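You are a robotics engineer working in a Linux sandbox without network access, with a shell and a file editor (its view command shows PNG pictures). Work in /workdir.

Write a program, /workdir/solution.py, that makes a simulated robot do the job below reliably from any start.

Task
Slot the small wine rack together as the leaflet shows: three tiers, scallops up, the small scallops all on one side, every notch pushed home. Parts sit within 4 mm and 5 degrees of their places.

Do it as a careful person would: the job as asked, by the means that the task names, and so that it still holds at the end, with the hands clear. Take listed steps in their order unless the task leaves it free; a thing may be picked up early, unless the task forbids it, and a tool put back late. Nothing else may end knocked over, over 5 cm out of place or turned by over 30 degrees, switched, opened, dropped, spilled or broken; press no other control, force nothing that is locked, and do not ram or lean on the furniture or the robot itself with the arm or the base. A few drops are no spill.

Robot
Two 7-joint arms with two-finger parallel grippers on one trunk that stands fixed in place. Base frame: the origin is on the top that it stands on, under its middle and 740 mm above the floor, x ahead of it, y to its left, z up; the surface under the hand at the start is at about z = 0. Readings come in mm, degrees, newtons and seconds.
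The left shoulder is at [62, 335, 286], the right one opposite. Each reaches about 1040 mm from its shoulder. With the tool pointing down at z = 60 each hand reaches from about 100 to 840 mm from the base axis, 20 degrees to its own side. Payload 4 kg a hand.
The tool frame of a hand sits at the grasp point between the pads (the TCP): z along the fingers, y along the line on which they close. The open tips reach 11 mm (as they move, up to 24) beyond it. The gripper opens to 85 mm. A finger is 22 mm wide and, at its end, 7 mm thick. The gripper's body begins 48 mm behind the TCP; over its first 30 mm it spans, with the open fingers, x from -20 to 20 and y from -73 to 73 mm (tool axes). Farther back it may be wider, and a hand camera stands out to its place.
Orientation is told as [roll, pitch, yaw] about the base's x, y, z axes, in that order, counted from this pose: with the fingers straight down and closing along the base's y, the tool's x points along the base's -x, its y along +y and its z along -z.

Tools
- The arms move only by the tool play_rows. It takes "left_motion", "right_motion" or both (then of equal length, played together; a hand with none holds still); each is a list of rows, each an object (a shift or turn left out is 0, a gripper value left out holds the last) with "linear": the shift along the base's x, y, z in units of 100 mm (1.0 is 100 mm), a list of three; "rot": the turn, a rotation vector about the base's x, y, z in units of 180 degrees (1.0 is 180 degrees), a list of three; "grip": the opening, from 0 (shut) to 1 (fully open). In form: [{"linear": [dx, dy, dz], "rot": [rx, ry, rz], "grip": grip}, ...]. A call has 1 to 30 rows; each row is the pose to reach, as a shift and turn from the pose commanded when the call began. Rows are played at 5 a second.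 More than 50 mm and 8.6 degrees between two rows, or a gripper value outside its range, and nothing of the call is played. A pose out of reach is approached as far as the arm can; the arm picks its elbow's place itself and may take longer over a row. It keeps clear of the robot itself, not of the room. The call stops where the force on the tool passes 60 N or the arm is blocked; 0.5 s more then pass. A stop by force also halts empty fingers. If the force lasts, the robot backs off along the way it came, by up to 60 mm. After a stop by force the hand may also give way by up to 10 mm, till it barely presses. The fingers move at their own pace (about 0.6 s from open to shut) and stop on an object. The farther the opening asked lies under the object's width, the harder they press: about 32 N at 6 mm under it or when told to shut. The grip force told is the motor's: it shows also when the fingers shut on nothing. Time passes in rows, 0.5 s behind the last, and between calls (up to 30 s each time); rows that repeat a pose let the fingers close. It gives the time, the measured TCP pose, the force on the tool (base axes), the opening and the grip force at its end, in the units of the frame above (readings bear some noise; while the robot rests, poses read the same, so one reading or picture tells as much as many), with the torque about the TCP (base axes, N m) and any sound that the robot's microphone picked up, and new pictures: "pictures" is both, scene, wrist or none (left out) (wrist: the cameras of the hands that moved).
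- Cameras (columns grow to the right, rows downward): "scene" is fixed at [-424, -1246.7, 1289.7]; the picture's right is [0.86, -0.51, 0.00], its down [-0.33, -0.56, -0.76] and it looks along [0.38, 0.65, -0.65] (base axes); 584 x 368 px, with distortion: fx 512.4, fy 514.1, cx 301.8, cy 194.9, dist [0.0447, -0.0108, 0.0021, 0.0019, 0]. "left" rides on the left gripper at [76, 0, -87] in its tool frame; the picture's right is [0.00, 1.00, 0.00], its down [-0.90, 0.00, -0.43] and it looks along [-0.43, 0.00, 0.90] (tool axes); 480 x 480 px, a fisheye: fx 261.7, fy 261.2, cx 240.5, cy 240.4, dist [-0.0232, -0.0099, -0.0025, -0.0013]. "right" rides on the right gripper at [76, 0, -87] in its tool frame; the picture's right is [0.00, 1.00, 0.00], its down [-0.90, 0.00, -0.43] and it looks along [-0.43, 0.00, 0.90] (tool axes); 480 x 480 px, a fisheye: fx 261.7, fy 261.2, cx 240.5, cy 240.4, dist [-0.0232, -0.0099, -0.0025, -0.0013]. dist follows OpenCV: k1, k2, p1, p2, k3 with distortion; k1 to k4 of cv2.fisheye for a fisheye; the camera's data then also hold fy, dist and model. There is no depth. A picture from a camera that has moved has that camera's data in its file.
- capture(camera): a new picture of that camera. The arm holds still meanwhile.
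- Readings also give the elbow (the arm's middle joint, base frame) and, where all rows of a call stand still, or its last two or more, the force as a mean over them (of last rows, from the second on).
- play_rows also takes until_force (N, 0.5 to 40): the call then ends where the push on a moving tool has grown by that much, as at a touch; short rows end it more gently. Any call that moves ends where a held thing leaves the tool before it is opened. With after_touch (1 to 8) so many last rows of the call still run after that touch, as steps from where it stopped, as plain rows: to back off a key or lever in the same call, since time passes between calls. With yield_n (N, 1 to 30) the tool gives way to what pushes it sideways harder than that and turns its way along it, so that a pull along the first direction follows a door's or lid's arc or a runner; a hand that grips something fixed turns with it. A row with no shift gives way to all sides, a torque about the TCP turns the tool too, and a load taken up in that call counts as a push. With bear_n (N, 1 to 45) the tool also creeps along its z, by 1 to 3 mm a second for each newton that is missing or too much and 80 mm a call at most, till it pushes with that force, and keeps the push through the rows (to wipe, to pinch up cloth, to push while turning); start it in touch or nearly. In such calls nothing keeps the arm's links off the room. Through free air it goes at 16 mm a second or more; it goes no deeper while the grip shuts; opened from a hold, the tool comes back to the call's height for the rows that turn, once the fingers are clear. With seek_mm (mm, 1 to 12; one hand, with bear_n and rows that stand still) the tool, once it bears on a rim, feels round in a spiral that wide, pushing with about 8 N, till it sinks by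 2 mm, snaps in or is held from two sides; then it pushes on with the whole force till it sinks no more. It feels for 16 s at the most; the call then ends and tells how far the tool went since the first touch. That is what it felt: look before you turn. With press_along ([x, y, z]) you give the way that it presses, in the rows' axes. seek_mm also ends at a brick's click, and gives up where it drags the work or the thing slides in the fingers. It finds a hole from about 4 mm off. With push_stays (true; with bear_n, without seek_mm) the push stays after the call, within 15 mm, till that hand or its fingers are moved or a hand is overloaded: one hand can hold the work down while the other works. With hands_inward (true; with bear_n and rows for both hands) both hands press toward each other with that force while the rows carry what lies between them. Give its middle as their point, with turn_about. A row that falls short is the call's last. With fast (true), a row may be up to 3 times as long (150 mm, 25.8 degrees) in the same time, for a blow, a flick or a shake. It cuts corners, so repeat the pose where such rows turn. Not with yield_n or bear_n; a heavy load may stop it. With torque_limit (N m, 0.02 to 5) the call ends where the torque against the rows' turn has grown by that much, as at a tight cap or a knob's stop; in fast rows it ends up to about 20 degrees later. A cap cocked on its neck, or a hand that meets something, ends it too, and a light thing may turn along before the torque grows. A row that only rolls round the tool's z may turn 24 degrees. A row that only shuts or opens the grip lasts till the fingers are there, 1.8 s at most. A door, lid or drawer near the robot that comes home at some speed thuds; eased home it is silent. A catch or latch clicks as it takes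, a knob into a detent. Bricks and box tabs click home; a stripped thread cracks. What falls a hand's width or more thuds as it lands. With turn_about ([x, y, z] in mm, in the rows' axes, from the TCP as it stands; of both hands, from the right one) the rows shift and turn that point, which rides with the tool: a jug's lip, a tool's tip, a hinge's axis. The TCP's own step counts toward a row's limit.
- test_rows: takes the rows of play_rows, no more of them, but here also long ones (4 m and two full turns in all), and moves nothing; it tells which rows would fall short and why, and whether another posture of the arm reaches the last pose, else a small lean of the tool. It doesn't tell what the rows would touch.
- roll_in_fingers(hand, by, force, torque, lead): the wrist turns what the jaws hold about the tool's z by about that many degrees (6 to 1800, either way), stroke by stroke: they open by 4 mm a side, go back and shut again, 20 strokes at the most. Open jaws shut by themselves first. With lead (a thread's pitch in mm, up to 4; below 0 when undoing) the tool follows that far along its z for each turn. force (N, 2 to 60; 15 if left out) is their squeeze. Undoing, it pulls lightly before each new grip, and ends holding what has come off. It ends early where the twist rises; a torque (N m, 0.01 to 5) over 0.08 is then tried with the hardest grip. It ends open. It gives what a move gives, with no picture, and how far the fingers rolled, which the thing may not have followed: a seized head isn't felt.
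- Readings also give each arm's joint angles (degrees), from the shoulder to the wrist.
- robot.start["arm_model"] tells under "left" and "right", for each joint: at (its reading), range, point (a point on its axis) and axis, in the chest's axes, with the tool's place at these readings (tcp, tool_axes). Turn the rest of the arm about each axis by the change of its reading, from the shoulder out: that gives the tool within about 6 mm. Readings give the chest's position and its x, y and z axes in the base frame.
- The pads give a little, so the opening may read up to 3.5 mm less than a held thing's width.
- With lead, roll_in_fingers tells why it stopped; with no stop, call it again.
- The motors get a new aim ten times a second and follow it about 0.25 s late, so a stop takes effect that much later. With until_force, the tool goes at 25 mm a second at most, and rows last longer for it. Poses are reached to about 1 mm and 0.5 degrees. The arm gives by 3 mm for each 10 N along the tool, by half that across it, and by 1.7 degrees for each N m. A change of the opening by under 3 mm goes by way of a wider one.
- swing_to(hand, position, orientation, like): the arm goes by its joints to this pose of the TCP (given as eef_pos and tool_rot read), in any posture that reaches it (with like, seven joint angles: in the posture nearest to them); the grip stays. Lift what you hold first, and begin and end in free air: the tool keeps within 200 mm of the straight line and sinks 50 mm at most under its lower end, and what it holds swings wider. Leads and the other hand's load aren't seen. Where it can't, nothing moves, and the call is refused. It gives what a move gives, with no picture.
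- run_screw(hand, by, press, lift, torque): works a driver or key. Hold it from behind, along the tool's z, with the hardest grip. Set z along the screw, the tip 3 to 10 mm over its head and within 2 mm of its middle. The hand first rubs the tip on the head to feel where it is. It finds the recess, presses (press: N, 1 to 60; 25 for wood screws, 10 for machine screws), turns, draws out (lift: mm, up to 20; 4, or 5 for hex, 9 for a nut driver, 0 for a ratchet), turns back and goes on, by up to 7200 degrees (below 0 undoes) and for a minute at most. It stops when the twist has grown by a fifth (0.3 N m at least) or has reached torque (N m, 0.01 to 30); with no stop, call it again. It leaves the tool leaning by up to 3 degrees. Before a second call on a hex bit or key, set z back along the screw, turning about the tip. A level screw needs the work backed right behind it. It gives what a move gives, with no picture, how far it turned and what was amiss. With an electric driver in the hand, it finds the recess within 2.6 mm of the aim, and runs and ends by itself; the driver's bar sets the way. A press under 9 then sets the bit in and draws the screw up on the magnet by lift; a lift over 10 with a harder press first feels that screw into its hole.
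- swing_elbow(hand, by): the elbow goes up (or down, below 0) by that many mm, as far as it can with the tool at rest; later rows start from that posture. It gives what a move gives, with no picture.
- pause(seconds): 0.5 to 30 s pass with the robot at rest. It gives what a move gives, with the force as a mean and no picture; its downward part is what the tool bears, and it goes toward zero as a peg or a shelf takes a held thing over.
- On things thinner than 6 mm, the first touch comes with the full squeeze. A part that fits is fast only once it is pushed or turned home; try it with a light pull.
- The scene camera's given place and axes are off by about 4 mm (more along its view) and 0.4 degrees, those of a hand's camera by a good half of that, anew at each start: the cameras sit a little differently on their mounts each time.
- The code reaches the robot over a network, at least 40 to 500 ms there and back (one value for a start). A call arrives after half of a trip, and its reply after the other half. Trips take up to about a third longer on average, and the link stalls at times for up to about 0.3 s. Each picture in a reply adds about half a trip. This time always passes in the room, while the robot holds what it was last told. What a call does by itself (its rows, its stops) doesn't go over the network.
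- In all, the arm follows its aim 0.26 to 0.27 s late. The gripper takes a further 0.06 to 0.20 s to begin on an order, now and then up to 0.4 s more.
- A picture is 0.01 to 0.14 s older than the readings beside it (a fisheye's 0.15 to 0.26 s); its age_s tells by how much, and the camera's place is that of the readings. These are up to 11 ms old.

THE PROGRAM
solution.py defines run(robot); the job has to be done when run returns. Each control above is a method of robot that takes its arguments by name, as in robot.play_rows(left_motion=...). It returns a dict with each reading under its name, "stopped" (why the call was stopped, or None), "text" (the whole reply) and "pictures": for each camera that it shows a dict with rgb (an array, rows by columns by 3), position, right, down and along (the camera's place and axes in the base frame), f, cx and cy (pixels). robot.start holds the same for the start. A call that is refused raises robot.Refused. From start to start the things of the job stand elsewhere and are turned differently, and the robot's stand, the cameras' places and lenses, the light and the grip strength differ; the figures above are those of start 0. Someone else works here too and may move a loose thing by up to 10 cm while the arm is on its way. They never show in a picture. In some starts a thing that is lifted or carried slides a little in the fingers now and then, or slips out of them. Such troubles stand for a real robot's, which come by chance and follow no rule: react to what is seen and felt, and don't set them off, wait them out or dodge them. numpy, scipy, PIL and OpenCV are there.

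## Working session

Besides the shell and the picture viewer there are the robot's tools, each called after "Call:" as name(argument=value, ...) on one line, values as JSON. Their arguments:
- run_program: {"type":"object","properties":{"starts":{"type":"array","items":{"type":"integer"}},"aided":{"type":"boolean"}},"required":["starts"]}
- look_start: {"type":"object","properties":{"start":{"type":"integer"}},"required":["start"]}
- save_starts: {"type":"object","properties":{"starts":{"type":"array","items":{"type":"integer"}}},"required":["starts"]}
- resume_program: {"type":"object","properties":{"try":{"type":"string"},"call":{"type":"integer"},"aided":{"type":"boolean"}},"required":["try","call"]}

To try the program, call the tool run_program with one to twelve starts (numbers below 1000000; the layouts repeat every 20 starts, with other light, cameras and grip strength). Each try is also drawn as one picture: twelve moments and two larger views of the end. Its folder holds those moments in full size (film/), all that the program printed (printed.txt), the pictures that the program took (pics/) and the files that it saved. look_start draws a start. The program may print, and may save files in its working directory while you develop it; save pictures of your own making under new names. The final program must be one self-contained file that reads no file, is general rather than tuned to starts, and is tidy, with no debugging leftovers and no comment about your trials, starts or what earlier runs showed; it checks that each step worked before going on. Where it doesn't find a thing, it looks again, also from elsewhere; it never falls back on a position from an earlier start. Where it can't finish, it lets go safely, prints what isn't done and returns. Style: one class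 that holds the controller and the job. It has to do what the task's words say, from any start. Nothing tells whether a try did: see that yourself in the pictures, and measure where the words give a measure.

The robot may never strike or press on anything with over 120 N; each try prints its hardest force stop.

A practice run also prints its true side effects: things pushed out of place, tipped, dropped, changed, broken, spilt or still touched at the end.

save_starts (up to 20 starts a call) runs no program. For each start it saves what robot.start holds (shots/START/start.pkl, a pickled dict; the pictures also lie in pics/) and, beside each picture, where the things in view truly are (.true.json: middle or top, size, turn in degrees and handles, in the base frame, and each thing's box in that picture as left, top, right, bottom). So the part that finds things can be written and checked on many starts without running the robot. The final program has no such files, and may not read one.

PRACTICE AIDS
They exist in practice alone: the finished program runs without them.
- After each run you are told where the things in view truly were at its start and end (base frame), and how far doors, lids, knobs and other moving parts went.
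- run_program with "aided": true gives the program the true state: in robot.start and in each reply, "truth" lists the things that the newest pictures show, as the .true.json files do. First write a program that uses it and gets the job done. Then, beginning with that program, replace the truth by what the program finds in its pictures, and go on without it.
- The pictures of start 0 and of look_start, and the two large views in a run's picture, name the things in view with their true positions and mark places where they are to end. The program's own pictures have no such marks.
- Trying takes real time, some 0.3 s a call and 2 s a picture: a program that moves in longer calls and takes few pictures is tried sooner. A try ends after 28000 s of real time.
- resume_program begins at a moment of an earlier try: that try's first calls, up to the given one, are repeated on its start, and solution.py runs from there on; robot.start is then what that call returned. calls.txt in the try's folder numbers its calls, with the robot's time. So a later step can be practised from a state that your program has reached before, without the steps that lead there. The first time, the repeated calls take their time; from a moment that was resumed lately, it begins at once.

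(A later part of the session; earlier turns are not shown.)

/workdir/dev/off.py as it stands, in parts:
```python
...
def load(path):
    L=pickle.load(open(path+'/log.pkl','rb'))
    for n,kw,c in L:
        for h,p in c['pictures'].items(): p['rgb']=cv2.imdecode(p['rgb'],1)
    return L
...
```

```bash
cd /workdir; cut -c1-260 runs/005_start3/printed.txt | grep -v "  fit\|err \|survey" | head -70; python - <<'EOF'
import sys; sys.path.insert(0,'dev')
import pickle
L=pickle.load(open('runs/007_start3/log.pkl','rb'))
print(L[3][2]['text']); print([k for k in L[3][2]])
print(L[0][2]['arm_model']['left']['range'])
EOF
```

```text
left [ 0.93 -0.98  2.17  0.34  0.13  0.14] -0.3339192581730657
right [ 0.43  0.49 -0.78 -0.15 -0.34 -0.29] -0.4117205870625898
foot refit [-0.59 -0.62  0.   -0.    0.   -0.1 ] 0.7281553398058253
shut 27.3 [280.1, 55.2, 35.5] [0.4, 0.0, -162.4] F [-0.7, -0.4, 2.0] M [-0.11, 0.13, 0.04] w 18.1  [] {'left_mean force': [-0.16, -0.24, 0.26], 'right_mean force': [-0.1, -0.34, 0.1]}
  in hand [ 0.57  0.13  0.9   0.4   0.   -0.03]
down 41.7 [422.2, 69.4, 35.4] [0.3, 0.1, -90.0] F [0.3, 0.7, -0.4] M [-0.06, 0.04, 0.02] w 18.1 stopped in row 4 (right hand): the force on the tool changed [] {}
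   left [-0.03  0.33  0.1   0.1   0.1  -0.03]
  placed [-0.04 -0.43  0.44  0.03  0.05 -0.08] 0.780952380952381
foot refit [-0.51 -0.64  0.    0.    0.   -0.1 ] 0.7475728155339806
shut 54.3 [305.6, 239.6, 34.5] [-0.1, 0.1, -164.9] F [-0.3, 0.2, -0.9] M [0.02, -0.06, -0.01] w 18.2  [] {'left_mean force': [-0.05, -0.11, 0.0], 'right_mean force': [0.12, -0.06, 0.01]}
  in hand [ 0.42  0.35 -0.1  -0.1  -0.1  -0.1 ]
down 68.4 [197.9, 70.6, 34.5] [-0.1, 0.2, -90.2] F [0.3, 0.3, 0.4] M [0.06, 0.02, -0.01] w 18.2 stopped in row 4 (right hand): the force on the tool changed [] {}
   left [ 1.02  0.25  0.   -0.    0.1   0.1 ]
  placed [ 0.82 -0.26  0.53  0.02  0.12 -0.29] 0.6666666666666666
bottle refit [-1.03 -0.37  0.   -0.    0.   -0.07] 0.7132352941176471
shut 85.7 [319.8, 334.5, 44.8] [0.0, -14.9, 179.9] F [-0.6, 0.4, -0.2] M [-0.01, -0.09, 0.02] w 18.0  [] {'left_mean force': [0.16, 0.11, 0.61], 'right_mean force': [0.08, 0.09, 0.08]}
  in hand [-0.63 -0.34  0.37  0.01 -0.1   0.05]
  span 223.8133819701573
down 100.4 [310.3, -8.9, 56.5] [0.0, -14.9, 179.9] F [0.1, 0.6, 1.3] M [0.0, -0.01, 0.01] w 18.0 stopped in row 8 (left hand): the force on the tool changed  [] {}
   left [-0.04  0.38 -0.09  0.   -0.    0.01]
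bear 102.7 [310.2, -9.0, 56.5] [0.1, -14.9, 179.8] F [0.5, 0.2, 13.6] M [0.07, 0.11, -0.04] w 18.0  [] {'left_mean force': [0.23, 1.29, 10.33], 'right_mean force': [-0.21, 0.07, -0.1]}
   left [-0.14  0.48 -0.07 -0.07 -0.    0.11]
bear 105.0 [310.3, -9.3, 53.3] [0.1, -14.9, 179.9] F [1.2, 4.8, 22.6] M [0.11, 0.15, 0.0] w 18.0  [] {'left_mean force': [0.97, 4.26, 21.85], 'right_mean force': [-0.14, -0.16, -0.11]}
   left [ 0.78  0.78  3.   -0.1  -0.    0.01]
ease 106.7 [310.1, -9.6, 53.3] [0.1, -14.9, 179.9] F [2.3, 2.6, 17.2] M [0.07, 0.22, 0.03] w 18.0  [] {'left_mean force': [2.38, 2.88, 16.77], 'right_mean force': [0.15, 0.18, -0.03]}
   left [ 0.59  1.08  3.05 -0.1  -0.    0.01]
  placed [-0.43 -1.21 -0.18  0.03 -0.01 -0.15] 0.7878787878787878
neck refit [-0.83 -0.36 -0.    0.   -0.   -0.02] 0.7152777777777778
shut 119.9 [297.5, 382.9, 45.2] [-0.1, -14.8, -175.3] F [1.3, -0.6, 3.2] M [-0.06, 0.21, 0.11] w 17.9  [] {'left_mean force': [0.05, -0.22, 0.4], 'right_mean force': [0.08, 0.04, -0.14]}
  in hand [-0.16  0.13  0.66 -0.12 -0.2  -0.07]
  span 223.50259324044308
down 134.1 [310.5, 147.2, 56.8] [-0.4, -15.0, 179.4] F [-0.1, 0.6, 0.1] M [-0.01, 0.0, 0.12] w 17.9 stopped in row 8 (left hand): the force on the tool changed  [] {}
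   left [ 0.25  0.81 -0.07  0.31 -0.2   0.05]
bear 136.3 [310.5, 147.3, 56.7] [-0.2, -14.9, 179.4] F [1.5, 1.4, 10.9] M [-0.02, 0.02, 0.09] w 17.9  [] {'left_mean force': [0.73, 0.61, 10.66], 'right_mean force': [-0.11, 0.09, -0.1]}
   left [ 0.27  0.71  0.03  0.11 -0.1   0.05]
bear 138.6 [310.4, 146.9, 55.7] [-0.2, -14.8, 179.4] F [1.8, 2.2, 23.2] M [0.02, 0.11, 0.02] w 17.9  [] {'left_mean force': [1.36, 2.45, 22.47], 'right_mean force': [0.04, 0.07, -0.01]}
   left [0.44 1.11 1.02 0.11 0.   0.05]
ease 140.3 [310.2, 146.8, 55.7] [-0.2, -14.8, 179.4] F [1.6, 1.7, 16.7] M [-0.02, 0.02, 0.06] w 17.9  [] {'left_mean force': [2.38, 2.04, 17.76], 'right_mean force': [0.11, -0.11, 0.4]}
   left [0.24 1.21 1.07 0.11 0.   0.05]
  placed [-0.33 -0.99 -0.17  0.03  0.06 -0.21] 0.7534246575342466
side refit [-0.4  -0.63  0.    0.    0.   -0.01] 0.7115384615384616
shut 156.9 [226.5, -113.2, 103.2] [0.0, 0.2, -177.8] F [0.3, -0.1, 0.2] M [-0.04, -0.31, 0.0] w 18.3  [] {'left_mean force': [0.04, 0.01, 0.22], 'right_mean force': [-0.09, 0.25, 0.3]}
  in hand [-0.02  0.29  0.6  -0.   -0.2   0.06]
  span 156.41699036736216
down 171.8 [420.9, 67.6, 147.2] [-0.1, 0.2, -90.7] F [-0.2, -0.3, -2.3] M [-0.03, 0.0, -0.01] w 18.3 stopped in row 5 (right hand): the force on the tool changed [] {}
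   left [  0.05  -0.52 -10.4    0.1    0.     0.05]
bear 174.1 [421.6, 67.6, 137.0] [0.0, 0.6, -90.7] F [-1.2, -2.9, 8.6] M [0.06, 0.08, 0.05] w 18.3  [] {'left_mean force': [0.08, -0.02, -0.09], 'right_mean force': [-0.61, -2.1, 5.68]}
   left [ 0.03  0.18 -0.2  -0.    0.4   0.05]
bear 176.4 [422.2, 67.7, 136.9] [0.1, 0.5, -90.7] F [-3.6, -6.2, 22.1] M [-0.13, 0.21, 0.02] w 18.3  [] {'left_mean force': [-0.02, 0.09, -0.22], 'right_mean force': [-3.13, -5.84, 21.18]}
   left [ 0.13  0.78 -0.1  -0.1   0.3   0.05]
ease 178.1 [422.0, 67.8, 136.9] [0.2, 0.5, -90.7] F [-1.3, -3.9, 19.0] M [-0.1, 0.14, 0.01] w 18.3  [] {'left_mean force': [-0.06, 0.05, -0.02], 'right_mean force': [-1.63, -4.52, 18.18]}
   left [ 0.23  0.58 -0.1  -0.2   0.3   0.05]
  placed [ 0.31 -0.61  0.23 -0.01 -0.02 -0.11] 0.7596153846153846
time: 11.1
left_eef_pos: [255.2, 431.4, 300.1]
left_tool_rot: [-0.2, -0.1, 179.9]
left_ft_force: [0.0, 0.3, 0.4]
left_mean force: [-0.14, -0.19, 0.33]
left_moment: [0.0, -0.01, -0.05]
left_grip_width: 85.2
left_gripper_force: 0.0
left_joint angles: [8.6, -13.9, 27.6, 118.3, 6.9, 74.2, 16.6]
left_elbow: [-35.5, 351.9, 691.2]
right_eef_pos: [255.0, -40.6, 300.9]
right_tool_rot: [-0.1, -0.1, 180.0]
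right_ft_force: [-0.5, -0.2, 0.0]
right_mean force: [0.24, -0.01, -0.44]
right_moment: [0.01, 0.0, 0.0]
right_grip_width: 85.1
right_gripper_force: 0.0
right_joint angles: [73.0, 6.4, 19.6, 101.1, -2.4, 72.8, -52.8]
right_elbow: [78.2, -284.0, 706.0]
left joints allow a turn about the tool's z of: [240.0, -200.0]
right joints allow a turn about the tool's z of: [120.0, -230.0]
chest position: [0.1, 0.0, 286.0]
chest axes: [[1.0, 0.0, 0.0], [0.0, 1.0, 0.0], [0.0, 0.0, 1.0]]
['stopped', 'text', 'time', 'left_eef_pos', 'left_tool_rot', 'left_ft_force', 'left_mean force', 'left_moment', 'left_grip_width', 'left_gripper_force', 'left_joint angles', 'left_elbow', 'right_eef_pos', 'right_tool_rot', 'right_ft_force', 'right_mean force', 'right_moment', 'right_grip_width', 'right_gripper_force', 'right_joint angles', 'right_elbow', "left joints allow a turn about the tool's z of", "right joints allow a turn about the tool's z of", 'chest position', 'chest axes', 'pictures']
[[-175.0, 175.0], [-126.0, 126.0], [-175.0, 175.0], [2.0, 145.0], [-175.0, 175.0], [-117.0, 117.0], [-175.0, 175.0]]
```

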